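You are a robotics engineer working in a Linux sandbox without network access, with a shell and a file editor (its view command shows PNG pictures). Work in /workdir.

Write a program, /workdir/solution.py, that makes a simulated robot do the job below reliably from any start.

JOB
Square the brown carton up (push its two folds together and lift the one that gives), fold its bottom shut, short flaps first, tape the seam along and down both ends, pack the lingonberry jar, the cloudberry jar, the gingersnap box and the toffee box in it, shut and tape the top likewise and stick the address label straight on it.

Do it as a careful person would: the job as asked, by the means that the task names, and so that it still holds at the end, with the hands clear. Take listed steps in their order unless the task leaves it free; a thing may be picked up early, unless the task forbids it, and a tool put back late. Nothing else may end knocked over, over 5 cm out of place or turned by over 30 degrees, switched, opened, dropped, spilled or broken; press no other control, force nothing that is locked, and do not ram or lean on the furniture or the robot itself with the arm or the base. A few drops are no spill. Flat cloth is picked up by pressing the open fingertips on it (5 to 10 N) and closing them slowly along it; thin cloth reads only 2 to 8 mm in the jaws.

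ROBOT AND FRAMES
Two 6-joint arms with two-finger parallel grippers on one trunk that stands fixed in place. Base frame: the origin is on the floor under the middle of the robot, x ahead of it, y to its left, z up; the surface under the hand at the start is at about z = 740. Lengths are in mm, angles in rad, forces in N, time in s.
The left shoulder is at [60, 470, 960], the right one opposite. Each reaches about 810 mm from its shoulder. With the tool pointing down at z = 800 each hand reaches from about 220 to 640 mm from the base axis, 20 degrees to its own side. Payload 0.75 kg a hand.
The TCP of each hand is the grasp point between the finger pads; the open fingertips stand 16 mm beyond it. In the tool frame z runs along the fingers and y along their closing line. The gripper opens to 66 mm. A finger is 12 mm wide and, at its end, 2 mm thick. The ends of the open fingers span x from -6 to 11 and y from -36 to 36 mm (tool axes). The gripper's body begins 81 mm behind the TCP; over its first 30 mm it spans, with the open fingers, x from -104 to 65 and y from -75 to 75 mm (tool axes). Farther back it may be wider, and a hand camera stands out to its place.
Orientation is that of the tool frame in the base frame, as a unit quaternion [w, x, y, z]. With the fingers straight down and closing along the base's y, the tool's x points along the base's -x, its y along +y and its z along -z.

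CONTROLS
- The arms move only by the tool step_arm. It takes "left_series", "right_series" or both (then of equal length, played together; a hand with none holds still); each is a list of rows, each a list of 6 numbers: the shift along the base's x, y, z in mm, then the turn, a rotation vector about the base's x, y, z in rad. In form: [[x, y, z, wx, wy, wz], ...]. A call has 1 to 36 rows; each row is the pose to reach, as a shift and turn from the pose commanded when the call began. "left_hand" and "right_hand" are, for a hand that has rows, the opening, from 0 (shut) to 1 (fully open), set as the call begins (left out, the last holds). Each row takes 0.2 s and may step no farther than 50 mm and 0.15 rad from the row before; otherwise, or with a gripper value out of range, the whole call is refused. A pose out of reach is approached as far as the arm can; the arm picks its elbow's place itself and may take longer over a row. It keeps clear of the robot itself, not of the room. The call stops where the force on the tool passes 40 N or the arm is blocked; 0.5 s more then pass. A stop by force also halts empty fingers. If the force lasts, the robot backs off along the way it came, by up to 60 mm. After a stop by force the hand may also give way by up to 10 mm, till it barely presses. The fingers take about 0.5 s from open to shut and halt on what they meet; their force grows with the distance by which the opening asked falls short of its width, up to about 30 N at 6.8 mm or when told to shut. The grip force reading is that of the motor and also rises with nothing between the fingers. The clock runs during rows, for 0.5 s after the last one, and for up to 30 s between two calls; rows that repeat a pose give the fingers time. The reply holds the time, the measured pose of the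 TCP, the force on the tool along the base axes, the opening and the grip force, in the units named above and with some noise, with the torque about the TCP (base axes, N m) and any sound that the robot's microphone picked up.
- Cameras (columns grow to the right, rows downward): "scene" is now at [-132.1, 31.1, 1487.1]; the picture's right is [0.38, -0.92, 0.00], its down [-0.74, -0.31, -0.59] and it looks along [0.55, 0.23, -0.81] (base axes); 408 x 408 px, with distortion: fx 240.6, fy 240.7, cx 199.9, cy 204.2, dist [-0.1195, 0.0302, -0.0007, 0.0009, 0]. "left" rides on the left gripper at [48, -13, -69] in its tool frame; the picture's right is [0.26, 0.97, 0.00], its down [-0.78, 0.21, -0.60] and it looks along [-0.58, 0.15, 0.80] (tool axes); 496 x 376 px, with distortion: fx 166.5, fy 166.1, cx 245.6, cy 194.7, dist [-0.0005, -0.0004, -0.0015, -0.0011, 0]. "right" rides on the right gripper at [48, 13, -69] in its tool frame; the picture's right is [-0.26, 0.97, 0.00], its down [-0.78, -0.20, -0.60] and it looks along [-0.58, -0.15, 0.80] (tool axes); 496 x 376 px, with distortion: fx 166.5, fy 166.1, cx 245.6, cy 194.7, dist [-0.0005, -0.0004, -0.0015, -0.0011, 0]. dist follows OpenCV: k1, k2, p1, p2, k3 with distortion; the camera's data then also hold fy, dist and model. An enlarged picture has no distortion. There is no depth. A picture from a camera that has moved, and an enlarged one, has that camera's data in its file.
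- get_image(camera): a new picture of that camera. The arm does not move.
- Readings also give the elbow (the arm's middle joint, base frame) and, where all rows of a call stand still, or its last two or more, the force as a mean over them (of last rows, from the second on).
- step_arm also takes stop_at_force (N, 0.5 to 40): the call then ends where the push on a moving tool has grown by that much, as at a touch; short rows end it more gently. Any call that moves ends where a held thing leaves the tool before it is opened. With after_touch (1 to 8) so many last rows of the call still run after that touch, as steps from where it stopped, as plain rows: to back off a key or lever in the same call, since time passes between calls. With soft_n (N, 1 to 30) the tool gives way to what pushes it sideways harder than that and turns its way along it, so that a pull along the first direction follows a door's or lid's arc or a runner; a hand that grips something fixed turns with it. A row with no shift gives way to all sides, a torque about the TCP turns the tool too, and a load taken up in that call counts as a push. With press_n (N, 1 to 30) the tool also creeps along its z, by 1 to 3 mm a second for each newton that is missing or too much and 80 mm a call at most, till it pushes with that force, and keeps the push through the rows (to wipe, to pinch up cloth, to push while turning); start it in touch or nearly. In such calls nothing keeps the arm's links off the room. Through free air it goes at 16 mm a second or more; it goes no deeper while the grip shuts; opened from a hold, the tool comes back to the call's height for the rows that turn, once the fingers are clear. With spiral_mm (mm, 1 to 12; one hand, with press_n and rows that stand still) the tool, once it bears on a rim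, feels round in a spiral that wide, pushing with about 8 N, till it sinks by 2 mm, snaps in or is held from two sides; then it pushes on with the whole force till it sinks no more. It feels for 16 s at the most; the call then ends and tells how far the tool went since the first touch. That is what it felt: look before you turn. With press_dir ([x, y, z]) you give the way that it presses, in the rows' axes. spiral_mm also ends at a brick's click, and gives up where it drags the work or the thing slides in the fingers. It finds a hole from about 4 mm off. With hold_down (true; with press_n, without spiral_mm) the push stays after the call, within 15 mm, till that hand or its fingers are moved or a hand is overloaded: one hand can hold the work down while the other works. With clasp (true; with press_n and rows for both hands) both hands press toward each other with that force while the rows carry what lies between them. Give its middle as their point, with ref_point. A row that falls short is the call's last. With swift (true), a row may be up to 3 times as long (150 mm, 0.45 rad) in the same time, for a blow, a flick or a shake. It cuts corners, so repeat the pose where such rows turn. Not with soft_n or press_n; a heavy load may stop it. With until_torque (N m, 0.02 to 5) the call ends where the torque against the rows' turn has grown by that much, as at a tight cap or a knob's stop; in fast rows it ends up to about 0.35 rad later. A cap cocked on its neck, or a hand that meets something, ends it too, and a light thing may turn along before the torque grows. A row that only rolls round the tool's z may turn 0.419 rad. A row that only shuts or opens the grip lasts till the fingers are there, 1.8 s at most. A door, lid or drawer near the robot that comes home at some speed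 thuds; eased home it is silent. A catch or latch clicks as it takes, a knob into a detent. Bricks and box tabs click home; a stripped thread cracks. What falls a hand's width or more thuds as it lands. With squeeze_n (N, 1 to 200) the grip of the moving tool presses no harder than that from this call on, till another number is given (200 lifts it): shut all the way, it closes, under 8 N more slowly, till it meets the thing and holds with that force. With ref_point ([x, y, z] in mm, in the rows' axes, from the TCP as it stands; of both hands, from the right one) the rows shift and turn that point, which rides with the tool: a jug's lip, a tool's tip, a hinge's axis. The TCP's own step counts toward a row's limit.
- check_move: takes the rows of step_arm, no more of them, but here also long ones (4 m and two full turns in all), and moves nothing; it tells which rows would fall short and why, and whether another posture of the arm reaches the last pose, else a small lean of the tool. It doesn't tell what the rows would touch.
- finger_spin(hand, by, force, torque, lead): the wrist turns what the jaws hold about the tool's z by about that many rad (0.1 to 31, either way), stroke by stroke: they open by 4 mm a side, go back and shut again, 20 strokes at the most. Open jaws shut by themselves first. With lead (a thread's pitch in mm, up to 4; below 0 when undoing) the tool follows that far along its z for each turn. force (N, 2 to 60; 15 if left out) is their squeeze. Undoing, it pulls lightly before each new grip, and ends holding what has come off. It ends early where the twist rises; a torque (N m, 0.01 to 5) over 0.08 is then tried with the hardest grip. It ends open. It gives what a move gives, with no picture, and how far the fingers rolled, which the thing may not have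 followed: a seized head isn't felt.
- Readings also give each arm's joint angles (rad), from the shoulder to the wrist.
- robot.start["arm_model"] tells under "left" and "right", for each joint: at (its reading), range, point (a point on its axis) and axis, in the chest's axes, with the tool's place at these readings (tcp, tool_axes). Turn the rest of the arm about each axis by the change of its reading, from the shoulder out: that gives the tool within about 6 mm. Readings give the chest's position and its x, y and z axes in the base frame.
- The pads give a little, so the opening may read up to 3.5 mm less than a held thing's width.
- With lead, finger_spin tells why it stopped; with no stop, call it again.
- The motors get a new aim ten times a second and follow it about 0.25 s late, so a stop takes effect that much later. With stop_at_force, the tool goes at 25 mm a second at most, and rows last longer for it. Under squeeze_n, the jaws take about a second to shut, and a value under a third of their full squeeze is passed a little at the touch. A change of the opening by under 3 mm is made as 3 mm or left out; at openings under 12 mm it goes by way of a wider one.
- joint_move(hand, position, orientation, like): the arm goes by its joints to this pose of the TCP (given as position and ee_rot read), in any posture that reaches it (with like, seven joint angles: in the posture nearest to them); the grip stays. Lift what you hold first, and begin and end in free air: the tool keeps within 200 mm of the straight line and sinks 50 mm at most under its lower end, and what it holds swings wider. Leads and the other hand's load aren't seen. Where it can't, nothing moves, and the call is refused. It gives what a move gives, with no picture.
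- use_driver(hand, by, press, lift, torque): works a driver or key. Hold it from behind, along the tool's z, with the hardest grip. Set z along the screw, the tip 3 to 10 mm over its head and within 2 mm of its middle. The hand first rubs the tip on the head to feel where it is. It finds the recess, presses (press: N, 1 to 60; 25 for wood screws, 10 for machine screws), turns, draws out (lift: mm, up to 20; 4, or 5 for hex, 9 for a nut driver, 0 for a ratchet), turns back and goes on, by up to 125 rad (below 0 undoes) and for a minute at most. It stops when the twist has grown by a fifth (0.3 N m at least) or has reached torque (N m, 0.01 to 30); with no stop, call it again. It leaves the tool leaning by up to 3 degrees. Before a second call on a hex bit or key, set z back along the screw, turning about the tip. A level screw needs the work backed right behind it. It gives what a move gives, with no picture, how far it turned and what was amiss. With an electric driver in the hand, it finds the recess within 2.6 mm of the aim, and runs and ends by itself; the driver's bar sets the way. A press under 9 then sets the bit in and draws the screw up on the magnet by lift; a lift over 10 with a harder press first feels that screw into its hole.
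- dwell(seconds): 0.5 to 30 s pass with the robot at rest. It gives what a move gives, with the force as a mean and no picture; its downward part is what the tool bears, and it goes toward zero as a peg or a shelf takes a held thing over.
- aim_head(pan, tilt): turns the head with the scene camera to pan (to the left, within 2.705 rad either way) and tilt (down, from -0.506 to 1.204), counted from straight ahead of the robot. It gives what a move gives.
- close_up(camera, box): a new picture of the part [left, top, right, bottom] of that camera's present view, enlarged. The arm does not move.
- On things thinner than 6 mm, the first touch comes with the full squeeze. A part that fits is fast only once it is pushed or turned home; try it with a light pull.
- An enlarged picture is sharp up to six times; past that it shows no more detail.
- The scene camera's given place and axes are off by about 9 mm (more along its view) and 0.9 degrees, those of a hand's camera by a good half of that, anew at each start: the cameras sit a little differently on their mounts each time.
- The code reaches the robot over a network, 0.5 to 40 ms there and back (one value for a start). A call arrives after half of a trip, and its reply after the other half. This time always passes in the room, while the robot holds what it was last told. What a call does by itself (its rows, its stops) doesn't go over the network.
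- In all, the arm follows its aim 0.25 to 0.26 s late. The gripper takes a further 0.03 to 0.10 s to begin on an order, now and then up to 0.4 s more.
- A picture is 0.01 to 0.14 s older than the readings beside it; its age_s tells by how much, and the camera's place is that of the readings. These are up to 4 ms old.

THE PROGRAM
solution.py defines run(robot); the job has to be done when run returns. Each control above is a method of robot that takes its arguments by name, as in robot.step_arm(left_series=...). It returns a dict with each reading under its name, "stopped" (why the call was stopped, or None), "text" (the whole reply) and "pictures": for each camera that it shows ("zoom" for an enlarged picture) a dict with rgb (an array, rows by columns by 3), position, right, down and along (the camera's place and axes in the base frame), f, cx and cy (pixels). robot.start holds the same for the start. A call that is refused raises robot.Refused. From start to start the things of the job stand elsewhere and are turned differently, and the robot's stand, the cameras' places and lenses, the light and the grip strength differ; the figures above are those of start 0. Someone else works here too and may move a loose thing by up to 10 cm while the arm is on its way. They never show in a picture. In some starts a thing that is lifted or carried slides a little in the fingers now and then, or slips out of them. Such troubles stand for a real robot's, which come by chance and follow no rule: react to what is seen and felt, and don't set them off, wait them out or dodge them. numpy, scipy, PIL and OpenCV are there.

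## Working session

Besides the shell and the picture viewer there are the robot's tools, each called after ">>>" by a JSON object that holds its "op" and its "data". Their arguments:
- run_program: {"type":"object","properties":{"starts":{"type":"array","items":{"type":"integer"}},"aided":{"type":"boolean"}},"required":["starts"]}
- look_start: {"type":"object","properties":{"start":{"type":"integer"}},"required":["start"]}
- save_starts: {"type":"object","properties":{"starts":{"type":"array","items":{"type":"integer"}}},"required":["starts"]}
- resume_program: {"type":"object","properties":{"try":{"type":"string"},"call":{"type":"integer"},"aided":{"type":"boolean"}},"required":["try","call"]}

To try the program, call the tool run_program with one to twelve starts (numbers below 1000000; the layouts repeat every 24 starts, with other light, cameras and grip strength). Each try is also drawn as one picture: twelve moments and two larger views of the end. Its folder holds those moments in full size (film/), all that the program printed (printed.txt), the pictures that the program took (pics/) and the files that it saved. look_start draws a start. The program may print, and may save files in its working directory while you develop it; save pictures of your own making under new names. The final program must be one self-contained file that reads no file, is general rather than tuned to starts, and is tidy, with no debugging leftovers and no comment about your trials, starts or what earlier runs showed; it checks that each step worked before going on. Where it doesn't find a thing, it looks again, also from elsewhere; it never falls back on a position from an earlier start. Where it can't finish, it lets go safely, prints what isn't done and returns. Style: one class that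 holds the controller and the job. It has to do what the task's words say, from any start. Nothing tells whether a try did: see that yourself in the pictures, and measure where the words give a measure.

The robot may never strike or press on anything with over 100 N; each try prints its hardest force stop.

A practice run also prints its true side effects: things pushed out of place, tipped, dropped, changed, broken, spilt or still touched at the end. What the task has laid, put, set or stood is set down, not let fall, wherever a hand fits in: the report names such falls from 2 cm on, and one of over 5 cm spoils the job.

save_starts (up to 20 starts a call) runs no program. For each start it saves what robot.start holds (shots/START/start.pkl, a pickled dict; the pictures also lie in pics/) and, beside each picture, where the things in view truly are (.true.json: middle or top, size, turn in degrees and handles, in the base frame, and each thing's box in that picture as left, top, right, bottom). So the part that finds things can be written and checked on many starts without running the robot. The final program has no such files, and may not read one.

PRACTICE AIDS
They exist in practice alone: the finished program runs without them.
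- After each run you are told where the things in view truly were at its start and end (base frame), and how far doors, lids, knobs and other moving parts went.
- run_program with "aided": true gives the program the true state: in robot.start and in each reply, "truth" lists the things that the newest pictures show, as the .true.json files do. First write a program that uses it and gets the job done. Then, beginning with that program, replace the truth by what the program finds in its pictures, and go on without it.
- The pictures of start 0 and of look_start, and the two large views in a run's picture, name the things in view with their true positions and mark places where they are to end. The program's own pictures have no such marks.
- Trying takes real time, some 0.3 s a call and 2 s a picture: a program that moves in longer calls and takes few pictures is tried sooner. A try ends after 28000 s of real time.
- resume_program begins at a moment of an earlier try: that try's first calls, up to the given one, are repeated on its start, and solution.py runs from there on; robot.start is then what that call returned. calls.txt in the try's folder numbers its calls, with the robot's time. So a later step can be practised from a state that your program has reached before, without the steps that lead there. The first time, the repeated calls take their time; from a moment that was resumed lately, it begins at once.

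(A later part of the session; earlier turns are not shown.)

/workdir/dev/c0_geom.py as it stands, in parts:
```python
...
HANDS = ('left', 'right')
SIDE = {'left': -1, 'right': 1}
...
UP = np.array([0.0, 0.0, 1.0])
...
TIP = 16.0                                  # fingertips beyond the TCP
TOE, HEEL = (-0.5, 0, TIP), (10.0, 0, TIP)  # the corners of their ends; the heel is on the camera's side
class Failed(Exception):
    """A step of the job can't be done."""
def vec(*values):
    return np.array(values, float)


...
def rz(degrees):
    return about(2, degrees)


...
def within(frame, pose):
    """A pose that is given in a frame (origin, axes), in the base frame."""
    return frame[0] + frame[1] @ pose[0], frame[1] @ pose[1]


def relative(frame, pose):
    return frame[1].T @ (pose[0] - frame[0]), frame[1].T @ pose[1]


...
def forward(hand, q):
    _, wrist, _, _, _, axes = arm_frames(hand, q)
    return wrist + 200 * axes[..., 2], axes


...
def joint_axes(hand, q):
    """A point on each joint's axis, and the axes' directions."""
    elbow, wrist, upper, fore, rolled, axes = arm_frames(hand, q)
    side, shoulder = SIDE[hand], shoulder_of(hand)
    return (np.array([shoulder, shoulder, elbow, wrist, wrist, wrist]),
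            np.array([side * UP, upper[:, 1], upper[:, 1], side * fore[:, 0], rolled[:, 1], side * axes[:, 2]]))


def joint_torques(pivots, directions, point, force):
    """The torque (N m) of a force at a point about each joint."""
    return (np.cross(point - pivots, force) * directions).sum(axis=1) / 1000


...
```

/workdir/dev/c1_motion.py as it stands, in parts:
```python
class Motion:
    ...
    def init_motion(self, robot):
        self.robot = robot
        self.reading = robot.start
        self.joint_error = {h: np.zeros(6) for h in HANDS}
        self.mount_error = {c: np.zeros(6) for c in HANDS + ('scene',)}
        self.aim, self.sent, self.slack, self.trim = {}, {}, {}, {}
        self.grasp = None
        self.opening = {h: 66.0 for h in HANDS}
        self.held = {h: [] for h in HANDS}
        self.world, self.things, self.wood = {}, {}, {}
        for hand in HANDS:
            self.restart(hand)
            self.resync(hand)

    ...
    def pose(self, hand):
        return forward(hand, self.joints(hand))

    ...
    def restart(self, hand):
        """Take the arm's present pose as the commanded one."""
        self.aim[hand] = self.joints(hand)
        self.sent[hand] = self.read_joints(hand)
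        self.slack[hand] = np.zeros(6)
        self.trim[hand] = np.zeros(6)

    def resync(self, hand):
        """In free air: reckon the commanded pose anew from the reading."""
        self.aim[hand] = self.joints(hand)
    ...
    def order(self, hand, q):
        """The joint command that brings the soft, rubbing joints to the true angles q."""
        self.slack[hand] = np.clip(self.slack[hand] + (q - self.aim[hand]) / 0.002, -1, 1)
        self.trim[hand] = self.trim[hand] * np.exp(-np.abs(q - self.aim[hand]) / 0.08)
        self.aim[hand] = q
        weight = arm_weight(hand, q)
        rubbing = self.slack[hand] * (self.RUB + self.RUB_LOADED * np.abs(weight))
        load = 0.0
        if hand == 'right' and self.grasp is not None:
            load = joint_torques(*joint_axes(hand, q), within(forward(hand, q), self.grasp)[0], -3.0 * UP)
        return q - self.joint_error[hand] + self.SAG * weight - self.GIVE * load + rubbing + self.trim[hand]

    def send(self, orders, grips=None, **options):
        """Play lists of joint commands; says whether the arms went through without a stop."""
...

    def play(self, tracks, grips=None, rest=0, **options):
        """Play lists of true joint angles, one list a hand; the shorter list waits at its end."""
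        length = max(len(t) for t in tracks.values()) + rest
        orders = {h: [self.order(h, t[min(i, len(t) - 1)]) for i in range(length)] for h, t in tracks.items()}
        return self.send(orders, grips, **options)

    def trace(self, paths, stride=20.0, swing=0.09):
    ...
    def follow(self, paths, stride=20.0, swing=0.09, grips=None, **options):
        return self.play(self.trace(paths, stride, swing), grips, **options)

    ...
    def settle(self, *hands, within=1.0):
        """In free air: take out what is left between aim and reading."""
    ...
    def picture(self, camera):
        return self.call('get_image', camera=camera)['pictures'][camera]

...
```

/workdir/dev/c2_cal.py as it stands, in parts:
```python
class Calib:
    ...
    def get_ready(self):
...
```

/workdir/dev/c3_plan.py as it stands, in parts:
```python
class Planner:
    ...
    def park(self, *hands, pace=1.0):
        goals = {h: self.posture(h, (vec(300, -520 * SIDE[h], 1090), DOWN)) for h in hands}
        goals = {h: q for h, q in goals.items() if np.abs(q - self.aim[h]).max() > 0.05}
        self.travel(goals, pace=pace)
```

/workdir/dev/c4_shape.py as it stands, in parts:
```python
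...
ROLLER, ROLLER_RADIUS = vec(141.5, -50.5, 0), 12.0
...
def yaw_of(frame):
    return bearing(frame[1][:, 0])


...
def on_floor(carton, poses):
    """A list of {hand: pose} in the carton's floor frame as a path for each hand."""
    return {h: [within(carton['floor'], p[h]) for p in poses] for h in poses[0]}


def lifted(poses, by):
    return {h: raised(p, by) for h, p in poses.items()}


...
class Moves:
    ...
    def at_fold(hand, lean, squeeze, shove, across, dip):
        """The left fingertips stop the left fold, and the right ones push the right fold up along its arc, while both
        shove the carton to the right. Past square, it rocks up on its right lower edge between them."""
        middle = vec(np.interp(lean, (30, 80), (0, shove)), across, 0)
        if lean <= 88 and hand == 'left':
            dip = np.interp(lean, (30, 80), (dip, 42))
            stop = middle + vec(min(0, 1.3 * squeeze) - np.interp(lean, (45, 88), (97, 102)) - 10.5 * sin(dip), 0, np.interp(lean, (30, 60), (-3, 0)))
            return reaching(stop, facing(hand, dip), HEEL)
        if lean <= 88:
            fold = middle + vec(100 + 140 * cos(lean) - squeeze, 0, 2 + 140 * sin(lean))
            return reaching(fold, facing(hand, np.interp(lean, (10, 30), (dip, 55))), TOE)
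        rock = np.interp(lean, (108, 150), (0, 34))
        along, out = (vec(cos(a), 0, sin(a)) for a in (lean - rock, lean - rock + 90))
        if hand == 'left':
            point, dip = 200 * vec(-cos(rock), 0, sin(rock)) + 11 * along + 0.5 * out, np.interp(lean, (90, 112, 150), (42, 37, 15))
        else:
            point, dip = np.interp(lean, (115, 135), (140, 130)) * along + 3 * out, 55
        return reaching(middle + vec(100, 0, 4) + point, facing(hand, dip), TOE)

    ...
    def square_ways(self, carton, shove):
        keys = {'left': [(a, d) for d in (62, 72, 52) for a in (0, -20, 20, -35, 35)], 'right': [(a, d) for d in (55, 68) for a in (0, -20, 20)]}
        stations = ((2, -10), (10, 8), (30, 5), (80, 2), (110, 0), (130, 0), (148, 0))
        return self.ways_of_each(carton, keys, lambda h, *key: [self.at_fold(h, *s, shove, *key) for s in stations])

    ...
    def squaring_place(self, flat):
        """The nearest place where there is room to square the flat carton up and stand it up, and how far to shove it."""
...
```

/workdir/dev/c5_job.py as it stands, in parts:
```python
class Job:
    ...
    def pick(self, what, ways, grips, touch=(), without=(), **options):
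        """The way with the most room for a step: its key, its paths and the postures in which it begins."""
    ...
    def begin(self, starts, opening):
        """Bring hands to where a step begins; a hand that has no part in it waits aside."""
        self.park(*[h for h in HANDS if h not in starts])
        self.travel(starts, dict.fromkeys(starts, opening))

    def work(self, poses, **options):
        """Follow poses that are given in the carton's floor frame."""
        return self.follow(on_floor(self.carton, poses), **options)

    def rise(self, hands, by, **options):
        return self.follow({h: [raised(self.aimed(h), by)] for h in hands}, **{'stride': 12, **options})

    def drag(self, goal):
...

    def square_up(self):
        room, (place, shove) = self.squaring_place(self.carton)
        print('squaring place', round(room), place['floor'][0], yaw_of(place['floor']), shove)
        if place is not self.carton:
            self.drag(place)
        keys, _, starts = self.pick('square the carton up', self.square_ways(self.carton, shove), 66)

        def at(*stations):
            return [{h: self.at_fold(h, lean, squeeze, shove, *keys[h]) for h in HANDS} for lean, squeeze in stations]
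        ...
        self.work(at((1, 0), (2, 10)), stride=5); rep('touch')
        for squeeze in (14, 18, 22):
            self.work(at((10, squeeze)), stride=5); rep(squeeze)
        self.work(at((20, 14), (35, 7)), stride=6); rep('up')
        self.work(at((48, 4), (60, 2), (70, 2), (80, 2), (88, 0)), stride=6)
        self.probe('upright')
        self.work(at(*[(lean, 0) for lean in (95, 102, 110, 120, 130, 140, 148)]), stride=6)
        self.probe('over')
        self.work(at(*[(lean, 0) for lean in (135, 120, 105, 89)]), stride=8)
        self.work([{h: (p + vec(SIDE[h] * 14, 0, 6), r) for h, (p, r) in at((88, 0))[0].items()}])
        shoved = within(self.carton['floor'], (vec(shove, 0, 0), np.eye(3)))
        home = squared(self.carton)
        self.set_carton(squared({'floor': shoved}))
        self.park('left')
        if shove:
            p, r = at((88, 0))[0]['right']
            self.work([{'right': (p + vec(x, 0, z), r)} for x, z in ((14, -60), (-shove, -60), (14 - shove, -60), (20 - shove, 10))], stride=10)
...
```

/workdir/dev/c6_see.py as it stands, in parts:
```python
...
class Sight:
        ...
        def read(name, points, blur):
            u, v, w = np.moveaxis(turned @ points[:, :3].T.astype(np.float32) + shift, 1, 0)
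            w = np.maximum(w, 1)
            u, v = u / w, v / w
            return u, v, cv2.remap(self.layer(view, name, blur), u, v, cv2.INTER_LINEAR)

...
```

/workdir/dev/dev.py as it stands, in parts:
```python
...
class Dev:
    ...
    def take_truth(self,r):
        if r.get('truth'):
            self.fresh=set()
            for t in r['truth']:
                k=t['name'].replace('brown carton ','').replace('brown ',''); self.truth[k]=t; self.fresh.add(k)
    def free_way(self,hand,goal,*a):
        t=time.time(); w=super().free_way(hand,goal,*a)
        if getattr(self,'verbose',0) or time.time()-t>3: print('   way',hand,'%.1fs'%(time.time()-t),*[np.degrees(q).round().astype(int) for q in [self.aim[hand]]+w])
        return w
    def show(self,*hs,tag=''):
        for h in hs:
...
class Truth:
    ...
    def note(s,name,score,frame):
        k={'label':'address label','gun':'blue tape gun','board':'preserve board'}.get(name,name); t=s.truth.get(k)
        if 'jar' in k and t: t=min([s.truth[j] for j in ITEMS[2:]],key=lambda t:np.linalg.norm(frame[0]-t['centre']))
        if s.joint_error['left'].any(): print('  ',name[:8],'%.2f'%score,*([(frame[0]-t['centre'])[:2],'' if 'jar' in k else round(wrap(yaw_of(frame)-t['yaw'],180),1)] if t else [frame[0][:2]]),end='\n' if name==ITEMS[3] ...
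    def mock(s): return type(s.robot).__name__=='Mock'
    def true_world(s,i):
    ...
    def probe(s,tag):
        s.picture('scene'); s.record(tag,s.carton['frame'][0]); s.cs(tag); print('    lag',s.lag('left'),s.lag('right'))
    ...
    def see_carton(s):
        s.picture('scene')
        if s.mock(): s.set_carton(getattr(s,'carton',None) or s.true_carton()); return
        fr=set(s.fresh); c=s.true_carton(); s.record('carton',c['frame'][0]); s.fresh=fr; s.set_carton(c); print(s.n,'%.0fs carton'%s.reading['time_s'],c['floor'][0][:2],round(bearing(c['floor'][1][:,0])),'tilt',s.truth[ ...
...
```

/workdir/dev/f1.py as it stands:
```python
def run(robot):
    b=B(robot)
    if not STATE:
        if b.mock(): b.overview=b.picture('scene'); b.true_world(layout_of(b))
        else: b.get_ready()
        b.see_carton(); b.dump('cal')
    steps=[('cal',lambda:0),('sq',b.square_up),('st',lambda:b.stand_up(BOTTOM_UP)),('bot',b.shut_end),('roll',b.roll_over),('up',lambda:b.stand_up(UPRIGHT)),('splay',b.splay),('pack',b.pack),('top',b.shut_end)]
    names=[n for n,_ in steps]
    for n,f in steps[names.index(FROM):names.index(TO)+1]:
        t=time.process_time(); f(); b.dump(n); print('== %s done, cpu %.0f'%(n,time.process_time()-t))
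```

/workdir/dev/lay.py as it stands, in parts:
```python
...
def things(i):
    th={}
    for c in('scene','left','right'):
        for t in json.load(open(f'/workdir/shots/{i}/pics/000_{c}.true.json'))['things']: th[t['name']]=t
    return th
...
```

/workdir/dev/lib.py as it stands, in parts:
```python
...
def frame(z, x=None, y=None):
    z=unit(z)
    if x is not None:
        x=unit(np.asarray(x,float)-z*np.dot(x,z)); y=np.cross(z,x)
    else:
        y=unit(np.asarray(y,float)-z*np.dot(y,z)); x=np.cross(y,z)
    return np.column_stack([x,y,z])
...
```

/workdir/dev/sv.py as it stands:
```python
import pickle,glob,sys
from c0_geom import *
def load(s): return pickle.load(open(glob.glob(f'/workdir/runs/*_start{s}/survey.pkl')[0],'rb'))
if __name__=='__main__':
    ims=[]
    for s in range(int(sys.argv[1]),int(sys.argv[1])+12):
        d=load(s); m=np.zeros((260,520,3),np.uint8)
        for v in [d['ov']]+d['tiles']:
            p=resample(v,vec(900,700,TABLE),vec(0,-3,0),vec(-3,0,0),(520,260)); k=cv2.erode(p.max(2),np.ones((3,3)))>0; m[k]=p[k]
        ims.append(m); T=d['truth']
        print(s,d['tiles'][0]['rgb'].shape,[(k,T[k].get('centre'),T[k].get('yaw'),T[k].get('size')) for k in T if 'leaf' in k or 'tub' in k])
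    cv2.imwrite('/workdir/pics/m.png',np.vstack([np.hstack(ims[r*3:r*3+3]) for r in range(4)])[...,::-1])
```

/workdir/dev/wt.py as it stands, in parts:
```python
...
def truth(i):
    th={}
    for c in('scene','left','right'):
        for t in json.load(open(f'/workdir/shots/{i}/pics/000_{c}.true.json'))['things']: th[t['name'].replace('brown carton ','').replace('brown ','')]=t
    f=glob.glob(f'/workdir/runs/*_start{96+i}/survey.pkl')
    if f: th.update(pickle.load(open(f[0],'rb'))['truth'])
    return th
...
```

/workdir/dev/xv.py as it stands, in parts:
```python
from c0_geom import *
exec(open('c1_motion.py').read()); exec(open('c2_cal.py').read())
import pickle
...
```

```bash
cd /workdir/dev && cat c6_see.py c2_cal.py; cat mk.py mock.py lg.sh sn.sh
```

```text
# Colours as logarithms beside the table's wood: lightness, red over green and green over blue, and how far they may stray.
HUES = {'card': ((-0.12, -0.01, -0.03), (0.35, 0.06, 0.12)), 'blue': ((-0.35, -0.58, -0.74), (0.5, 0.22, 0.25)),
        'green': ((-0.25, -0.5, -0.12), (0.5, 0.15, 0.2)), 'gold': ((-0.15, 0.02, 0.57), (0.6, 0.1, 0.25)),
        'white': ((0.58, -0.24, -0.32), (0.3, 0.12, 0.18)), 'dark': ((-0.35, -0.28, -0.39), (0.35, 0.1, 0.14)),
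        'tape': ((-0.38, 0.18, 0.42), (0.45, 0.1, 0.22))}
# The height of each thing's frame above the table, and the turns in which it is sought.
THINGS = {'carton': (0, -90, 50), 'gun': (GUN_HEIGHT, 0, 60), 'label': (75, -90, 50), 'leaflet': (0, -90, 40), 'tub': (0, 0, 30),
          **{name: (8 + SIZES[name][2] / 2, 0, 90 * ('box' in name)) for name in ITEMS}, 'board': (4, 0, 90)}
BULK = {'gun': GUN, 'label': [block((-60, -35, -75), (60, 85, 0)), block((-38, -57, -2), (38, 0, 0))],
        'leaflet': placed((np.zeros(3), rx(-15)), [block((-215, 0, 0), (215, 20, 280))]),
        'tub': [block((-135, -85, 0), (135, 85, 85))], 'board': [block((-110, -85, -4), (110, 85, 4))]}


def polyline(*corners, step=12.0):
    """Points along edges, each with the edge's direction."""
    lines = []
    for a, b in zip(np.array(corners, float), np.array(corners[1:], float)):
        count = math.ceil(np.linalg.norm(b - a) / step)
        lines += [np.r_[a + (b - a) * (k + 0.5) / count, unit(b - a)] for k in range(count)]
    return np.array(lines)


def rectangle(x0, y0, x1, y1, z, step=12.0):
    return polyline((x0, y0, z), (x1, y0, z), (x1, y1, z), (x0, y1, z), (x0, y0, z), step=step)


def circle(x, y, z, radius, count=20):
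    return np.array([(x + radius * cos(a), y + radius * sin(a), z, -sin(a), cos(a), 0) for a in np.arange(count) * 360 / count])


def box_edges(box, step):
    middle, axes, (x, y, z) = box
    edges = np.concatenate([rectangle(-x, -y, x, y, -z, step), rectangle(-x, -y, x, y, z, step)]
                           + [polyline((u, v, -z), (u, v, z), step=step) for u in (-x, x) for v in (-y, y)])
    return moved((middle, axes), edges)


def moved(frame, edges):
    return np.hstack([frame[0] + edges[:, :3] @ frame[1].T, edges[:, 3:] @ frame[1].T])


def hidden(eye, points, boxes):
    """Which points lie behind boxes, seen from the eye."""
    behind = np.zeros(len(points), bool)
    for middle, axes, half in boxes:
        start, way = (eye - middle) @ axes, (points - eye) @ axes + 1e-9
        a, b = (-half - start) / way, (half - start) / way
        enter, leave = np.minimum(a, b).max(axis=1), np.minimum(np.maximum(a, b).min(axis=1), 1)
        behind |= (leave - np.maximum(enter, 0)) * np.linalg.norm(way, axis=1) > 1.0
    return behind


def marks_of(name):
    """How a thing looks from above, in its own frame: its edges, and spots by their hue."""
    if 'jar' in name:
        return circle(0, 0, 33, 25.5), {'gold': np.r_[circle(0, 0, 33, 18, 8), circle(0, 0, 33, 7, 3)]}
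    if 'box' in name:
        x, y, z = SIZES[name] / 2
        return (np.r_[rectangle(-x, -y, x, y, z, 9), rectangle(-0.84 * x, -0.72 * y, 0.84 * x, 0.72 * y, z, 16)],
                {'blue' if 'ginger' in name else 'green': rectangle(-0.92 * x, -0.86 * y, 0.92 * x, 0.86 * y, z, 14)})
    if name == 'board':
        return rectangle(-110, -85, 110, 85, 4, 16), {'dark': rectangle(-103, -78, 103, 78, 4, 30)}
    if name == 'label':
        return (np.r_[rectangle(-38, -57, 38, 57, 0), polyline((-60, -30, 0), (-60, 85, 0), (60, 85, 0), (60, -30, 0), step=18)],
                {'white': rectangle(-34, -53, 34, 53, 0, 30), 'dark': polyline((-50, -25, 0), (-50, 72, 0), (50, 72, 0), (50, -25, 0), step=25)})
    if name == 'gun':
        return (np.r_[circle(40, 8.5, 25, 54), circle(40, 8.5, 26, 35), polyline((-150, -29, 15), (-20, -29, 15)), polyline((-150, -7, 15), (-20, -7, 15))],
                {'tape': circle(40, 8.5, 25, 45, 10), 'blue': np.r_[circle(40, 8.5, 26, 24, 6), polyline((-150, -18, 18), (-20, -18, 18), step=15)]})
    if name == 'leaflet':
        back = rx(75)
        return (moved((np.zeros(3), back), polyline((-210, 120, 0), (-210, 0, 0), (210, 0, 0), (210, 120, 0), step=20)),
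                {'white': moved((np.zeros(3), back), polyline((-190, 110, 0), (-190, 22, 0), (190, 22, 0), (190, 110, 0), step=30))})
    if name == 'tub':
        return rectangle(-130, -80, 130, 80, 66, 20), {'white': polyline((120, 80, 40), (-130, 80, 40), (-130, -70, 40), step=25)}
    slots = [polyline((x, s * 55, 12), (x, s * 120, 12), step=9) for x in (37.5, 42.5) for s in (1, -1)]
    return (np.concatenate([polyline((40, 119, 12), (-98, 119, 7), (-98, -119, 7), (40, -119, 12), (238, -119, 12), (238, 119, 12), (40, 119, 12), step=16), *slots]),
            {'card': np.r_[rectangle(-85, -105, 225, 105, 10, 60), rectangle(-30, -25, 170, 25, 10, 70)]})


class Sight:
    MAP_ORIGIN, MAP_STEP, MAP_SIZE = vec(900, 720, TABLE), 1.5, (510, 1120)

    # ----------------------------------------------------------------- sight

    def prepared(self, view, camera='scene'):
        """A view without distortion, with its colours beside the wood's and with the directions of its edges."""
        rgb = view['rgb']
        if 'dist' in view:
            matrix = np.array([[view['f'], 0, view['cx']], [0, view['fy'], view['cy']], [0, 0, 1]])
            rgb = cv2.undistort(rgb, matrix, np.array(view['dist'], float))
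        colours = ((np.log(rgb + np.float32(10)) - self.wood[camera]) @ np.array([[1 / 3, 1, 0], [1 / 3, -1, 1], [1 / 3, 0, -1]])).astype(np.float32)
        smooth = cv2.GaussianBlur(colours, (0, 0), 0.9)
        gx, gy = (cv2.Sobel(smooth, -1, *order) * np.float32((1, 1.6, 1)) / 8 for order in ((1, 0), (0, 1)))
        xx, yy, xy = (gx * gx).sum(axis=2), (gy * gy).sum(axis=2), (gx * gy).sum(axis=2)
        edges = np.dstack([yy - xx, -2 * xy]) / (cv2.GaussianBlur(xx + yy, (0, 0), 2) + 0.02**2)[..., None]
        return {**{k: v for k, v in view.items() if k != 'dist'}, 'rgb': rgb, 'colours': smooth, 'edges': edges / 2, 'layers': {}}

    @staticmethod
    def layer(view, name, blur):
        """The view's edges, or its likeness to a hue, blurred by so many pixels."""
        blur = 1.4 ** round(math.log(max(blur, 0.5), 1.4))
        if (name, blur) not in view['layers']:
            if name == 'edges':
                plain = view['edges'] * math.hypot(1, blur / 1.3)
            else:
                plain = np.exp(-0.5 * (((view['colours'] - HUES[name][0]) / HUES[name][1])**2).sum(axis=2)).astype(np.float32)
            view['layers'][name, blur] = cv2.GaussianBlur(plain, (0, 0), blur)
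        return view['layers'][name, blur]

    def likeness(self, view, marks, origins, axes, coarse=0.0):
        """How well marks that are placed at each of the frames fit the view: about 1 at best, and 0 by chance."""
        camera = np.array([view['f'] * view['right'] + view['cx'] * view['along'],
                           view.get('fy', view['f']) * view['down'] + view['cy'] * view['along'], view['along']])
        turned, shift = (camera @ axes).astype(np.float32), ((origins - view['position']) @ camera.T).astype(np.float32)[..., None]
        blur = 0.45 * coarse * view['f'] / np.median(shift[:, 2])

        def read(name, points, blur):
            u, v, w = np.moveaxis(turned @ points[:, :3].T.astype(np.float32) + shift, 1, 0)
            w = np.maximum(w, 1)
            u, v = u / w, v / w
            return u, v, cv2.remap(self.layer(view, name, blur), u, v, cv2.INTER_LINEAR)

        edges, spots = marks
        u, v, seen = read('edges', edges, blur)
        du, dv, dw = np.moveaxis(turned @ edges[:, 3:].T.astype(np.float32), 1, 0)
        du, dv = du - u * dw, dv - v * dw
        score = np.clip((seen[..., 0] * (du * du - dv * dv) + seen[..., 1] * 2 * du * dv) / (du * du + dv * dv + 1e-6), -0.2, 1).mean(axis=1)
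        if not spots:
            return score
        return 0.5 * score + 0.5 * np.mean([read(hue, points, blur / 3)[2].mean(axis=1) for hue, points in spots.items()], axis=0)

    def align(self, sights, frame, reach, swing):
        """Shift a frame in its plane by up to `reach` and turn it by up to `swing` degrees, till the marks of each
        (view, marks) fit best: the score and the frame."""
        radius = max(np.linalg.norm(marks[0][:, :2], axis=1).max() for _, marks in sights)
        step = min(np.clip(radius / 9, 6, 16), max(np.max(reach) / 8, 3))
        steps = vec(step, step, math.degrees(step / radius) * (swing > 0))
        limits = np.r_[np.broadcast_to(reach, 2), swing]
        moves = np.stack(np.meshgrid(*[np.linspace(-m, m, 1 + 2 * math.ceil(m / max(s, 1e-6))) for m, s in zip(limits, steps)]), -1).reshape(-1, 3)
        around = np.array(list(itertools.product((-1, 0, 1), repeat=3)))
        for keep in (150, 60, 25, 10, 4, 2, 1):
            scores = np.concatenate([np.mean([self.likeness(view, marks, frame[0] + part[:, :2] @ frame[1][:, :2].T, frame[1] @ rz(part[:, 2]), steps[0])
                                              for view, marks in sights], axis=0) for part in np.array_split(moves, 1 + len(moves) // 4000)])
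            best = np.argsort(-scores)[:keep]
            score, move = scores[best[0]], moves[best[0]]
            steps = steps / 2
            moves = np.unique((moves[best, None] + around * steps).reshape(-1, 3).round(3), axis=0)
        return float(score), within(frame, (vec(*move[:2], 0), rz(move[2])))

    def map_grid(self):
        v, u = np.mgrid[:self.MAP_SIZE[0], :self.MAP_SIZE[1]]
        return self.MAP_ORIGIN - self.MAP_STEP * np.dstack([v, u, 0 * u])

    @staticmethod
    def mosaic(views, grid):
        rgb = np.zeros(grid.shape, np.uint8)
        for view in views:
            part = resample(view, grid)
            seen = cv2.erode(part.max(axis=2), np.ones((5, 5), np.uint8)) > 0
            rgb[seen] = part[seen]
        return rgb

    def chart(self, views):
        """Pictures that were taken from one place, put together as the view of a camera that looks straight down."""
        eye = views[0]['position']
        row, column, height = (self.MAP_ORIGIN - eye) / self.MAP_STEP
        return {'rgb': self.mosaic(views, self.map_grid()), 'position': eye, 'right': vec(0, -1, 0), 'down': vec(-1, 0, 0),
                'along': -UP, 'f': -height, 'cx': column, 'cy': row}

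    def wood_colour(self, pictures):
        return np.median(np.log(np.concatenate([rgb[self.grain(rgb)[1] > 0] for rgb in pictures]) + np.float32(10)), axis=0)

    def zoom(self, point, width):
        """An enlarged picture from the head, of so many mm round a point."""
        view = self.corrected('scene', self.overview)
        half = width / 2 * view['f'] / np.linalg.norm(point - view['position'])
        u, v = np.clip(project(view, point)[0], half + 1, view['rgb'].shape[0] - 1 - half)
        return self.enlarged('scene', (u - half, v - half, u + half, v + half))

    def table_pictures(self):
        return [self.zoom(vec(440, y, TABLE), width) for y, width in ((-100, 1500), (-450, 560), (370, 540), (-40, 500))]

    def locate(self, view, name):
        """The score and frame of a thing, wherever it is on the table; a jar isn't sought where the other one stands."""
        height, yaw, swing = THINGS[name]
        if name == ITEMS[3] and ITEMS[2] in self.things:
            u, v = project(view, self.things[ITEMS[2]][0] + 33 * UP)[0].astype(int)
            view = {**view, 'colours': cv2.circle(view['colours'].copy(), (u, v), 25, (0, 0, 0), -1), 'layers': {}}
        middle, reach = vec(500, -130), (730, 300) if yaw else (300, 730)
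        if name == 'board' and self.things.keys() & ITEMS:
            middle, reach = np.mean([self.things[n][0][:2] for n in self.things.keys() & ITEMS], axis=0), 30
        return self.align([(view, marks_of(name))], (vec(*middle, TABLE + height), rz(yaw)), reach, swing)

    def find_table_edge(self, view):
        """Nothing may be set down nearer than where the wood begins, if that is in sight."""
        wooden = (np.abs(view['colours'][:, 200:800, 1:]) < (0.1, 0.15)).all(axis=2).mean(axis=1) > 0.3
        edge = self.MAP_ORIGIN[0] - self.MAP_STEP * np.flatnonzero(np.convolve(wooden, np.ones(21), 'same') > 10.5)[-1]
        self.world['gap'] = [block((0, -900, 0), (edge, 900, TABLE + 2))] if edge > 235 else []

    def set_thing(self, name, frame):
        self.things[name] = frame
        if name == 'carton':
            self.set_carton(lying_carton(*frame[0][:2], yaw_of(frame), 2.0))
        else:
            self.world[name] = item_boxes(name, frame) if name in ITEMS else placed(frame, BULK[name])

    def survey(self, pictures):
        """Find everything on the table; gives the names of what wasn't found."""
        view = self.chart([self.corrected('scene', p) for p in pictures])
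        self.wood.setdefault('scene', self.wood_colour([view['rgb'][150:430, 150:900]]))
        view, missing = self.prepared(view), []
        self.find_table_edge(view)
        for name in THINGS:
            score, frame = self.locate(view, name)
            self.note(name, score, frame)
            if score > (0.2 if name == 'board' else 0.4):
                self.set_thing(name, frame)
            else:
                missing.append(name)
        return missing

class Calib:
    # ----------------------------------------------------------- calibration

    @staticmethod
    def grain(image):
        """The wood's pattern without the shading, and where there is wood."""
        f = image.astype(np.float32) + 4
        wood = (f[..., 0] > 1.08 * f[..., 1]) & (f[..., 1] > 1.05 * f[..., 2]) & (f[..., 0] > 35)
        wood = cv2.erode(wood.astype(np.uint8), np.ones((5, 5), np.uint8)).astype(np.float32)
        level = np.log(f[..., 1] + f[..., 2]) * wood
        fine, coarse = (cv2.GaussianBlur(level, (0, 0), s) / (cv2.GaussianBlur(wood, (0, 0), s) + 1e-4) for s in (1, 6))
        return np.clip(fine - coarse, -0.1, 0.1) * wood, wood

    def ground(self, eye):
        """The map's grid, lifted onto the flat carton, and where it is open to the eye."""
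        grid = self.map_grid()
        x, y, _ = np.moveaxis((grid - self.carton['floor'][0]) @ self.carton['floor'][1], 2, 0)
        outside = np.maximum(np.abs(x - 70) - 170, np.abs(y) - 121)
        grid[..., 2] += np.where(outside < 0, np.interp(x, (-100, 40), (7, 12.5)), 0)
        covered = hidden(eye, grid[::4, ::4].reshape(-1, 3), self.obstacles('carton')).reshape(grid[::4, ::4].shape[:2])
        return grid, (np.abs(outside) > 8) & ~np.kron(covered, np.ones((4, 4), bool))[:grid.shape[0], :grid.shape[1]]

    def match_grain(self, ground, view, search):
        """Places of the map that the hand's picture shows, and the places where the head saw the same."""
        grid, usable, reference = ground
        pattern, wood = self.grain(resample(view, grid))
        half, pairs = 14, []
        edge = half + search
        for v, u in itertools.product(*[range(edge, size - edge, 12) for size in self.MAP_SIZE]):
            patch = np.s_[v - half:v + half + 1, u - half:u + half + 1]
            away = grid[v, u] - view['position']
            if math.hypot(away[0], away[1]) > -1.8 * away[2] or wood[patch].mean() < 0.95 or not usable[patch].all():
                continue
            score = cv2.matchTemplate(reference[v - edge:v + edge + 1, u - edge:u + edge + 1], pattern[patch], cv2.TM_CCOEFF_NORMED)
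            _, best, _, (i, j) = cv2.minMaxLoc(score)
            if best < 0.55 or not (0 < i < 2 * search and 0 < j < 2 * search):
                continue
            bend_u, bend_v = 2 * best - score[j, i - 1] - score[j, i + 1], 2 * best - score[j - 1, i] - score[j + 1, i]
            if min(bend_u, bend_v) > 0.01:
                pairs.append((u, v, u + i - search + (score[j, i + 1] - score[j, i - 1]) / (2 * bend_u),
                              v + j - search + (score[j + 1, i] - score[j - 1, i]) / (2 * bend_v)))
        return np.array(pairs, np.float32).reshape(-1, 2, 2)

    def register(self, ground, view, search):
        """Tie a hand's picture to the table's map: pixels and map points, or None."""
        x = np.zeros(6)
        for reach in (search, 8, 4):
            current = displaced(view, view['position'] + x[:3], turn(x[3:]))
            pairs = self.match_grain(ground, current, reach)
            if len(pairs) < 12:
                return None
            shown, points = np.moveaxis(cv2.remap(ground[0].astype(np.float32), pairs, None, cv2.INTER_LINEAR), 1, 0)
            pixels, good = project(current, shown), np.ones(len(pairs), bool)
            if reach == search:
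                good = cv2.estimateAffine2D(pairs[:, 0].copy(), pairs[:, 1].copy(), ransacReprojThreshold=3)[1][:, 0] > 0

            def misses(x, keep):
                return project(displaced(view, view['position'] + x[:3], turn(x[3:])), points[keep]) - pixels[keep]

            x = least_squares(lambda x: np.r_[misses(x, good).ravel(), x[:3] / 30, x[3:] / 0.1], x, loss='cauchy',
                              f_scale=0.6, x_scale=[1, 1, 1, 0.004, 0.004, 0.004]).x
        good = np.linalg.norm(misses(x, slice(None)), axis=1) < 1.0
        if good.sum() < max(14, 0.5 * len(good)):
            return None
        keep = np.flatnonzero(good)[np.linspace(0, good.sum() - 1, min(30, good.sum())).astype(int)]
        return pixels[keep], points[keep]

    @staticmethod
    def find_fingertips(hand, pictures):
        """The pixels of the two open fingers' ends. The fingers are what stays dark in all of a hand's pictures."""
        light = np.sort([np.log(p['rgb'].sum(axis=2) + np.float32(30)) for p in pictures], axis=0)[-2].astype(np.float32)
        light = cv2.resize(light[:, ::-SIDE[hand]][100:250, 120:350], None, fx=3, fy=3, interpolation=cv2.INTER_CUBIC)
        light = np.minimum(light, np.percentile(light, 12) + 0.9)
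        light = light - cv2.GaussianBlur(light, (0, 0), 7)
        ends = []
        for first, wedge in ((0, ((-78, -2), (0, -8), (0, 8), (-67, 130))), (345, ((108, 60), (3.4, -6.1), (-3.4, 6.1), (8, 104)))):
            shape = cv2.fillPoly(np.ones((1080, 1080), np.float32), [((np.array(wedge) + 20) * 27).astype(np.int32)], 0)
            shape = cv2.resize(shape, (120, 120), interpolation=cv2.INTER_AREA)
            shape = cv2.GaussianBlur(shape, (0, 0), 1.5) - cv2.GaussianBlur(shape, (0, 0), 7)
            i, j = cv2.minMaxLoc(cv2.matchTemplate(light[:, first:first + 345], shape, cv2.TM_CCOEFF_NORMED))[3]
            u = 119.5 + (first + i + 60) / 3
            ends.append((u if hand == 'left' else pictures[0]['rgb'].shape[1] - 1 - u, 99.5 + (j + 60) / 3))
        return np.array(ends[::-SIDE[hand]])

    def adjust(self, ties, tips):
        """Fit the joints' and the cameras' errors to the ties between the hands' pictures and the head's, and to the fingertips."""
        spread = np.r_[7, 7, 14, [0.011] * 3, *[np.r_[0.015, 0.005, 0.005, [0.045] * 3, 4.5, 4.5, 5.5, [0.007] * 3]] * 2]

        def misses(x):
            scene, views = self.corrected('scene', self.overview, mount=x[:6]), {}
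            out = [x / spread]
            for hand, picture, q, pixels, scene_pixels, levels in ties:
                own = x[6:18] if hand == 'left' else x[18:]
                views[hand] = self.corrected(hand, picture, q, own[:6], own[6:]), forward(hand, q + own[:6])
                out.append((project(views[hand][0], on_level(scene, scene_pixels, levels)) - pixels).ravel() / 2)
            for hand in tips.keys() & views.keys():
                view, (position, axes) = views[hand]
                out.append((project(view, position + np.array([(4.7, y, 16.5) for y in (-33.5, 33.5)]) @ axes.T) - tips[hand]).ravel())
            return np.concatenate(out)

        first = np.r_[self.mount_error['scene'], *[np.r_[self.joint_error[h], self.mount_error[h]] for h in HANDS]]
        fit = least_squares(misses, first, loss='soft_l1', x_scale=spread)
        self.mount_error['scene'] = fit.x[:6]
        for hand, own in zip(HANDS, (fit.x[6:18], fit.x[18:])):
            self.aim[hand] = self.aim[hand] + own[:6] - self.joint_error[hand]
            self.joint_error[hand], self.mount_error[hand] = own[:6], own[6:]
        return 2 * np.median(np.abs(fit.fun[len(spread):]))

    def calibrate(self, pictures):
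        """The hands' cameras look, from several postures, at the wood that the head's pictures show."""
        grid, usable = self.ground(self.overview['position'])
        ground = grid, usable, self.grain(self.mosaic(pictures[1:], grid))[0]
        ties, taken = [], {h: [] for h in HANDS}
        postures = ((420, 440, 960, 0, 85, 0), (430, 330, 940, 50, 60, 10), (400, 400, 930, 30, 70, 95),
                    (330, 190, 940, 85, 65, 60), (400, 170, 930, 65, 50, -20), (470, 300, 920, 20, 55, -85),
                    (500, 450, 900, -20, 65, -60), (380, 330, 910, 80, 95, 0), (420, 260, 930, 95, 35, 100))
        for x, y, z, heading, dip, roll in postures:
            goals = {h: self.posture(h, (vec(x, -s * y, z), tool(s * heading, dip, -s * roll))) for h, s in SIDE.items()}
            goals = {h: q for h, q in goals.items() if self.clearance(h, [q], self.obstacles())[0] > 30}
            self.travel(goals)
            for hand in goals:
                taken[hand].append(self.picture(hand))
                guess = self.corrected(hand, taken[hand][-1])
                below = np.r_[guess['position'][:2], TABLE]
                guess['position'] += on_level(self.overview, project(self.corrected('scene', self.overview), below), TABLE)[0] - below
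                found = self.register(ground, guess, 20 if any(t[0] == hand for t in ties) else 40)
                if found is not None:
                    ties.append((hand, taken[hand][-1], self.read_joints(hand), found[0], project(self.overview, found[1]), found[1][:, 2]))
            if ties:
                self.adjust(ties, {})
        if min(sum(t[0] == h for t in ties) for h in HANDS) < 3:
            raise Failed('the hands could not be calibrated on the table')
        miss = self.adjust(ties, {h: self.find_fingertips(h, taken[h]) for h in HANDS})
        print('ties', [sum(t[0] == h for t in ties) for h in HANDS], 'miss %.2f' % miss, *[(self.joint_error[h] * 1000).round() for h in HANDS])
        self.wood.update({h: self.wood_colour([p['rgb'] for p in taken[h]]) for h in HANDS})

    def get_ready(self):
        self.park(*HANDS)
        self.call('aim_head', pan=0.0, tilt=0.85)
        self.overview = self.picture('scene')
        pictures = self.table_pictures()
        if 'carton' in self.survey(pictures):
            raise Failed('the flat carton is not to be seen')
        self.calibrate(pictures)
        self.park(*HANDS)
        self.things.clear()
        print('missing', self.survey(self.table_pictures()))
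#!/usr/bin/env python3
"""mk.py exp.py [state.pkl]: builds ../solution.py for an experiment"""
import sys,glob,base64,zlib,re,py_compile
src=''.join(open(f).read() for f in sorted(glob.glob('/workdir/dev/c[0-9]*.py')))
classes=[c for c in re.findall(r'^class (\w+):',src,re.M)]
src+='\n'+open('/workdir/dev/dev.py').read()
src+='\nclass B(Truth,Dev,%s):\n    def __init__(self,robot):\n        self.truth={}; self.fresh=set(); self.init_motion(robot)\n        if STATE:\n            st=pickle.load(open(STATE,"rb")); st.pop("heard",0); self.__dict__.update(st)\n            if "aim" not in st: [(self.restart(h),self.resync(h)) for h in HANDS]\n        self.take_truth(robot.start)\n'%','.join(classes[::-1])
src+='import base64,zlib\nSTATE=%r\n'%(__import__('os').path.abspath(sys.argv[2]) if len(sys.argv)>2 else None)
src+=open(sys.argv[1]).read()+'\nrun=quiet(run)\n'
open('/workdir/solution.py','w').write(src); py_compile.compile('/workdir/solution.py',doraise=True)
#!/usr/bin/env python3
"""kinematic dry run of ../solution.py: mock.py START [state.pkl]"""
import sys,pickle,json,runpy,os,io,contextlib,traceback
import numpy as np
from c0_geom import *
class Refused(Exception): pass
class Mock:
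    Refused=Refused
    def __init__(s,i,st):
        s.start=pickle.load(open(f'/workdir/shots/{i}/start.pkl','rb')); th={}
        for c in('scene','left','right'):
            for t in json.load(open(f'/workdir/shots/{i}/pics/000_{c}.true.json'))['things']: th[t['name']]=t
        if i==8: th['blue tape gun']={'name':'blue tape gun','centre':[427,-540,769],'yaw':-9,'tilt':0,'foot_top_z':[0,0],'handles':[]}
        if st and st.get('truth'): th.update({t['name']:t for t in st['truth'].values()})
        s.start['truth']=list(th.values()); s.r=dict(s.start); s.pics=s.start['pictures']; s.t=0
        s.q={h:np.delete(np.array(s.r[h+'_joint angles']),2) for h in HANDS}
        if st and 'sent' in st:
            s.q=dict(st['sent']); s.start=s.rep()
    def rep(s):
        r=dict(s.r); r['time_s']=s.t; r['text']='heard: rip'
        for h in HANDS: r[h+'_joint angles']=list(np.insert(s.q[h],2,0)); r[h+'_position']=list(forward(h,s.q[h])[0])
        return r
    def step_arm(s,**k):
        n=0
        for h in HANDS:
            if h+'_hand' in k: s.r[h+'_gripper_width']=66*k[h+'_hand']
            if h+'_series' not in k: continue
            p,R=forward(h,s.q[h]); n=len(k[h+'_series']); last=np.zeros(3),np.eye(3)
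            for row in k[h+'_series']:
                T=turn(row[3:]); assert np.linalg.norm(row[:3]-last[0])<=50 and np.linalg.norm(turn_of(T@last[1].T))<=.15,'row too long'
                last=np.array(row[:3]),T
                q=min([inverse(h,p+row[:3],T@R,bd)[0] for bd in(1,-1)],key=lambda q:np.abs(q-s.q[h]).sum())
                if (q<JOINT_RANGE[:,0]).any() or (q>JOINT_RANGE[:,1]).any() or np.linalg.norm(forward(h,q)[0]-p-row[:3])>1: q=None
                if q is None: print('MOCK unreachable',h,p+row[:3],file=sys.stderr)
                else: s.q[h]=q
        s.t+=.2*n+.5
        return s.rep()
    def get_image(s,camera): return {**s.rep(),'pictures':s.pics}
    def close_up(s,camera,box): return {'text':'','stopped':None,'pictures':{'zoom':s.pics[camera]}}
    def aim_head(s,pan,tilt): return s.rep()
    def dwell(s,seconds): s.t+=seconds; return s.rep()
os.makedirs('/tmp/mock',exist_ok=True); 
g=runpy.run_path('/workdir/solution.py'); os.chdir('/tmp/mock')
m=Mock(int(sys.argv[1]),pickle.load(open(g['STATE'],'rb')) if g.get('STATE') else None)
o=io.StringIO()
try:
    with contextlib.redirect_stdout(o): g['run'](m)
    print(o.getvalue()[-6500:] if len(sys.argv)>2 else '','mock ok, %.0f s'%m.t)
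except Exception: print(o.getvalue()[-600:]); traceback.print_exc(limit=-5)
#!/bin/bash
# lg.sh [start] [pattern to drop]: log of the newest run
d=$(ls -d /workdir/runs/*_start${1:-*} | tail -1); echo $d; grep -v "^left \(30\|None\)\|^right \(30\|None\)" $d/log.txt | cut -c1-${W:-190}
#!/bin/bash
# sn.sh [run]: montage of the snaps of the last run
python3 /workdir/dev/mont.py ${1:-L} ${2:-4} ${3:-400} 's[0-9]*.png'
```

```bash
cd /workdir/dev && W=210 ./lg.sh 125 | tail -16; W=210 ./lg.sh 124 | tail -14 | head -8; cat v1.py; ls /workdir/runs | tail -5; df -h /workdir | tail -1
```

```text
52 71s carton [ 429. -140.] -100 tilt 0 lean 2.0 [0. 0. 0. 0.]
square the carton up {'left': (-35, 62), 'right': (-20, 68)} 13
   down [-109.8  -33.2    3.7] [249.5 -19.    3.7] chord 359.5 F [-5. -7.  4.] [ 6. -9. 20.] 2.0 0
   touch [-104.6  -27.9    4. ] [237.5 -17.    5.1] chord 342.3 F [-19. -16.   8.] [12. -1. -4.] 2.0 0
   14 [-108.   -24.8    3.8] [232.9 -18.2  21.1] chord 341.3 F [-18. -13.   7.] [13. -1. -8.] 2.0 2
   18 [-109.3  -23.3    3.2] [231.2 -15.8  22.4] chord 341.1 F [-19. -12.   8.] [17. -5.  0.] 3.6 2
   22 [-110.5  -22.3    3. ] [228.6 -15.4  22.6] chord 339.7 F [-19. -11.   8.] [23. -6.  5.] 8.8 1
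   up [-110.   -19.8    3.5] [217.3 -18.3  78.3] chord 335.7 F [-11.   3.  15.] [ 5.  8. -5.] 21.2 4
72 upright 92s ([423.0, -171.0, 745.0], -99.0, 2) baBF=0 baW=94 frBF=0 leBF=0 leTF=0 leW=86 riBF=0 riTF=0 riW=86
    lag [-11.9  -8.7   2.1] [-2.9  0.7 -1.1]
75 over 99s ([426.0, -193.0, 773.0], -102.0, 19) baBF=-4 baW=45 frBF=0 leBF=8 leTF=0 leW=135 riBF=2 riTF=0 riW=135
    lag [-18.1 -23.2  29.4] [-7.8  9.4 -6. ]
82 117s carton [ 419. -180.] -100 tilt 0 lean 86.4 [0. 0. 0. 0.]
saved sq at call 82
== sq done, cpu 2
END
   touch [-101.4  -31.3    3.3] [240.6  21.3   3.7] chord 346.1 F [-16.  -9.  10.] [  8. -15.   3.] 2.0 0
   14 [-101.4  -31.1    2.8] [240.1  23.5  19.9] chord 346.3 F [-14.  -7.   9.] [ 9. -3. -8.] 2.0 3
   18 [-101.4  -31.1    2.8] [240.1  24.   20.1] chord 346.3 F [-14.  -8.  10.] [ 12. -10.  -1.] 2.0 3
   22 [-101.4  -31.1    2.8] [239.9  24.3  20.6] chord 346.3 F [-15.  -7.  10.] [ 15. -14.   3.] 2.0 3
   up [-100.7  -30.9    3.5] [230.4  24.2  77. ] chord 343.6 F [-4.  4.  5.] [ 7. 17. -3.] 2.0 13
STOP 70 stopped in row 11 (left hand): the force on the tool passed its limit at 40 N (the readings are from after the stop); the commanded pose is now the measured one
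72 upright 98s ([472.0, 16.0, 780.0], -80.0, 21) baBF=0 baTF=0 baW=178 frBF=0 leBF=0 leTF=0 leW=2 riBF=0 riW=2
    lag [0. 0. 0.] [0. 0. 0.]
from wt import *
import sv,time
def draw(im,view,marks,frame,col=(0,255,0)):
    for u in project(view,moved(frame,marks[0])[:,:3]): cv2.circle(im,(int(u[0]+.5),int(u[1]+.5)),1,col,-1)
if __name__=='__main__':
    ims=[]
    for s in eval(sys.argv[1]):
        b=Off(); b.wood={}; b.things={}; b.world={}; b.mount_error={'scene':np.zeros(6)}; out=[]; b.note=lambda n,sc,f:out.append('%s %.2f'%(n[:3],sc))
        d=sv.load(s); P=[d['ov']]+d['tiles']; b.survey(P); v=b.chart(P); im=v['rgb'].copy()
        for name,f in b.things.items(): draw(im,v,marks_of(name),f)
        print(s,*out[-1:],(b.things['board'][0]-truth(s-96)['preserve board']['centre']-b.things['toffee box'][0]+truth(s-96)['toffee box']['centre'])[:2].round(),[2*g[2][0] for g in b.world['gap']],end=' | '); ims.append(cv2.resize(im[40:,100:],None,fx=.5,fy=.5,interpolation=cv2.INTER_AREA))
    ims+=[0*ims[0]]*(-len(ims)%3)
    cv2.imwrite('/workdir/pics/m.png',np.vstack([np.hstack(ims[r:r+3]) for r in range(0,len(ims),3)])[...,::-1])
059_start125
059_start126
060_start121
060_start124
060_start125
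/dev/vda        252G  2.8G   79G   4% /
```

```bash
cd /workdir/dev && python3 - <<'E'
import re
def sub(f,a,b,n=1):
    s=open(f).read(); assert s.count(a)>=1,(f,a); open(f,'w').write(s.replace(a,b) if n==0 else s.replace(a,b,n))
sub('c1_motion.py',"self.aim, self.sent, self.slack, self.trim = {}, {}, {}, {}","self.aim, self.sent, self.slack, self.trim, self.push = {}, {}, {}, {}, {}")
sub('c1_motion.py',"""        self.trim[hand] = np.zeros(6)

    def resync""","""        self.trim[hand] = np.zeros(6)
        self.push[hand] = np.zeros(3)

    def resync""")
sub('c1_motion.py','''"""The joint command that brings the soft, rubbing joints to the true angles q."""''','''"""The joint command that brings the soft, rubbing joints to the true angles q, and makes them push there."""''')
sub('c1_motion.py',"""        load = 0.0
        if hand == 'right' and self.grasp is not None:
            load = joint_torques(*joint_axes(hand, q), within(forward(hand, q), self.grasp)[0], -3.0 * UP)
        return q - self.joint_error[hand] + self.SAG * weight - self.GIVE * load + rubbing + self.trim[hand]
""","""        pose, axes = forward(hand, q), joint_axes(hand, q)
        if hand == 'right' and self.grasp is not None:
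            gun = within(pose, self.grasp)
            load = joint_torques(*axes, gun[0], 3.0 * UP) + joint_torques(*axes, gun[0] + gun[1] @ ROLLER, self.push[hand])
        else:
            load = joint_torques(*axes, pose[0] + TIP * pose[1][:, 2], self.push[hand])
        return q - self.joint_error[hand] + self.SAG * weight + self.GIVE * load + rubbing + self.trim[hand]
""")
sub('c1_motion.py','''    def play(self, tracks, grips=None, rest=0, **options):
        """Play lists of true joint angles, one list a hand; the shorter list waits at its end."""
        length = max(len(t) for t in tracks.values()) + rest
        orders = {h: [self.order(h, t[min(i, len(t) - 1)]) for i in range(length)] for h, t in tracks.items()}
        return self.send(orders, grips, **options)
''','''    def play(self, tracks, grips=None, rest=0, push=None, **options):
        """Play lists of true joint angles, one list a hand; the shorter list waits at its end.
        On the way the hands' pushes (N) change to those given."""
        length = max(len(t) for t in tracks.values()) + rest
        orders = {h: [] for h in tracks}
        for hand, track in tracks.items():
            for i, force in enumerate(np.linspace(self.push[hand], (push or {}).get(hand, self.push[hand]), length + 1)[1:]):
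                self.push[hand] = force
                orders[hand].append(self.order(hand, track[min(i, len(track) - 1)]))
        return self.send(orders, grips, **options)
''')
sub('c5_job.py','''    def work(self, poses, **options):
        """Follow poses that are given in the carton's floor frame."""
        return self.follow(on_floor(self.carton, poses), **options)
''','''    def work(self, poses, push=None, **options):
        """Follow poses, and come to pushes, that are given in the carton's floor frame."""
        push = push and {h: self.carton['floor'][1] @ force for h, force in push.items()}
        return self.follow(on_floor(self.carton, poses), push=push, **options)

    def spot(self, hand, point):
        """Where a point of the tool is in the carton's floor frame."""
        return relative(self.carton['floor'], within(self.pose(hand), (vec(*point), np.eye(3))))[0]
''')
s=open('c5_job.py').read()
a=s.index("    def square_up(self):"); b=s.index("        self.work(at(*[(lean, 0) for lean in (135, 120, 105, 89)])")
s=s[:a]+'''    def lift_fold(self, at, height):
        """Push the flat carton's folds together, the right one at this height, and lift it; says whether it gave."""
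        def squeezing(force):
            return {h: vec(-SIDE[h] * force, 0, 0) for h in HANDS}

        def chord():
            return np.linalg.norm(self.spot('left', TOE) - self.spot('right', TOE))

        def rep(tag):
            p = [self.spot(h, TOE) for h in HANDS]
            self.picture('scene')
            print('  ', tag, *p, 'chord %.1f' % chord(), 'F', *[(self.carton['floor'][1].T @ self.reading[h + '_ft_force']).round() for h in HANDS], self.truth['left wall']['now'], self.truth['carton']['tilt'])
        self.work([lifted(at((2, -10))[0], 12)])
        self.settle(*HANDS)
        self.work(at((-1, -10)), stride=5, rest=1); rep('down')
        level = math.degrees((height - 2 + self.spot('right', HEEL)[2]) / 140)
        self.work(at((level, -10)), stride=5)
        self.settle('right', within=0.6); rep('level')
        self.work(at((level, 1)), stride=4, push=squeezing(6)); rep('touch')
        flat = chord()
        for force in (11, 15, 19, 23, 27):
            self.work(at((10, 0)), stride=5, rest=2, push=squeezing(force)); rep(force)
            if chord() < flat - 3 or max(np.linalg.norm(self.reading[h + '_ft_force']) for h in HANDS) > 30:
                break
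        self.work(at((20, 0), (35, 0)), stride=6, push=squeezing(0.6 * force)); rep('up')
        if chord() < flat - 9:
            self.work(at((48, 2), (60, 2)), stride=6, push=squeezing(0)); rep('60')
            return True
        self.work(at((20, 0), (level, 0)), stride=6, push=squeezing(4))
        self.work(at((level, -10)), stride=5, push=squeezing(0))
        self.rise(HANDS, 60)
        return False

    def square_up(self):
        room, (place, shove) = self.squaring_place(self.carton)
        print('squaring place', round(room), place['floor'][0], yaw_of(place['floor']), shove)
        if place is not self.carton:
            self.drag(place)

        def at(*stations):
            return [{h: self.at_fold(h, lean, squeeze, shove, *keys[h]) for h in HANDS} for lean, squeeze in stations]

        for height in (8.4, 10, 7):
            keys, _, starts = self.pick('square the carton up', self.square_ways(self.carton, shove), 66)
            self.begin(starts, 66)
            if self.lift_fold(at, height):
                break
            self.park(*HANDS)
            self.see_carton()
        else:
            raise Failed('the carton does not open')
        self.work(at((70, 2), (80, 2), (88, 0)), stride=6)
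        self.probe('upright')
        self.work(at(*[(lean, 0) for lean in (95, 102, 110, 120, 130, 140, 148)]), stride=6)
        self.probe('over')
'''+s[b:]
open('c5_job.py','w').write(s)
sub('c4_shape.py',"[(a, d) for d in (62, 72, 52) for a in (0, -20, 20, -35, 35)]","[(a, d) for d in (68, 62, 75) for a in (0, -20, 20, -35, 35)]")
sub('c4_shape.py',"np.interp(lean, (45, 88), (97, 102))","np.interp(lean, (45, 88), (100, 102))")
sub('c6_see.py',"'gold': ((-0.15, 0.02, 0.57), (0.6, 0.1, 0.25))","'gold': ((-0.15, 0.02, 0.57), (0.6, 0.1, 0.25))")
sub('dev.py',"""            for t in r['truth']:
""","""            for t in r['truth']:
                if getattr(self,'gauge',None):
                    a,d=self.gauge; t=dict(t); f=lambda p:[round(float(v),1) for v in rz(a)@vec(*p)+d]
                    if 'centre' in t: t['centre']=f(t['centre'])
                    if 'yaw' in t: t['yaw']=round(t['yaw']+a,1)
                    if t.get('handles'): t['handles']=[f(h) for h in t['handles']]
""")
sub('dev.py',"""    def mock(s):""","""    def set_gauge(s):
        P=[(s.things[n][0][:2],vec(*s.truth[k]['centre'][:2])) for n,k in (('carton','carton'),('label','address label'),('gun','blue tape gun'),('toffee box',)*2,('gingersnap box',)*2) if n in s.things and k in s.truth]
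        A,Bq=map(np.array,zip(*P)); f=lambda x:(Bq@rz(x[0])[:2,:2].T+x[1:]-A).ravel()
        x=least_squares(f,np.zeros(3),loss='cauchy').x; s.gauge=(x[0],vec(*x[1:],0)); print('gauge',x,f(x)); s.picture('scene')
    def mock(s):""")
sub('dev.py',"if s.joint_error['left'].any(): print(","if s.joint_error['left'].any() and score<0.55 and name!='board': print(")
sub('f1.py',"else: b.get_ready()","else: b.get_ready(); b.set_gauge()")
E
./go.sh f1.py 8 cal sq && OMP_NUM_THREADS=1 python3 mock.py 8
```

```text
 mock ok, 50 s
```

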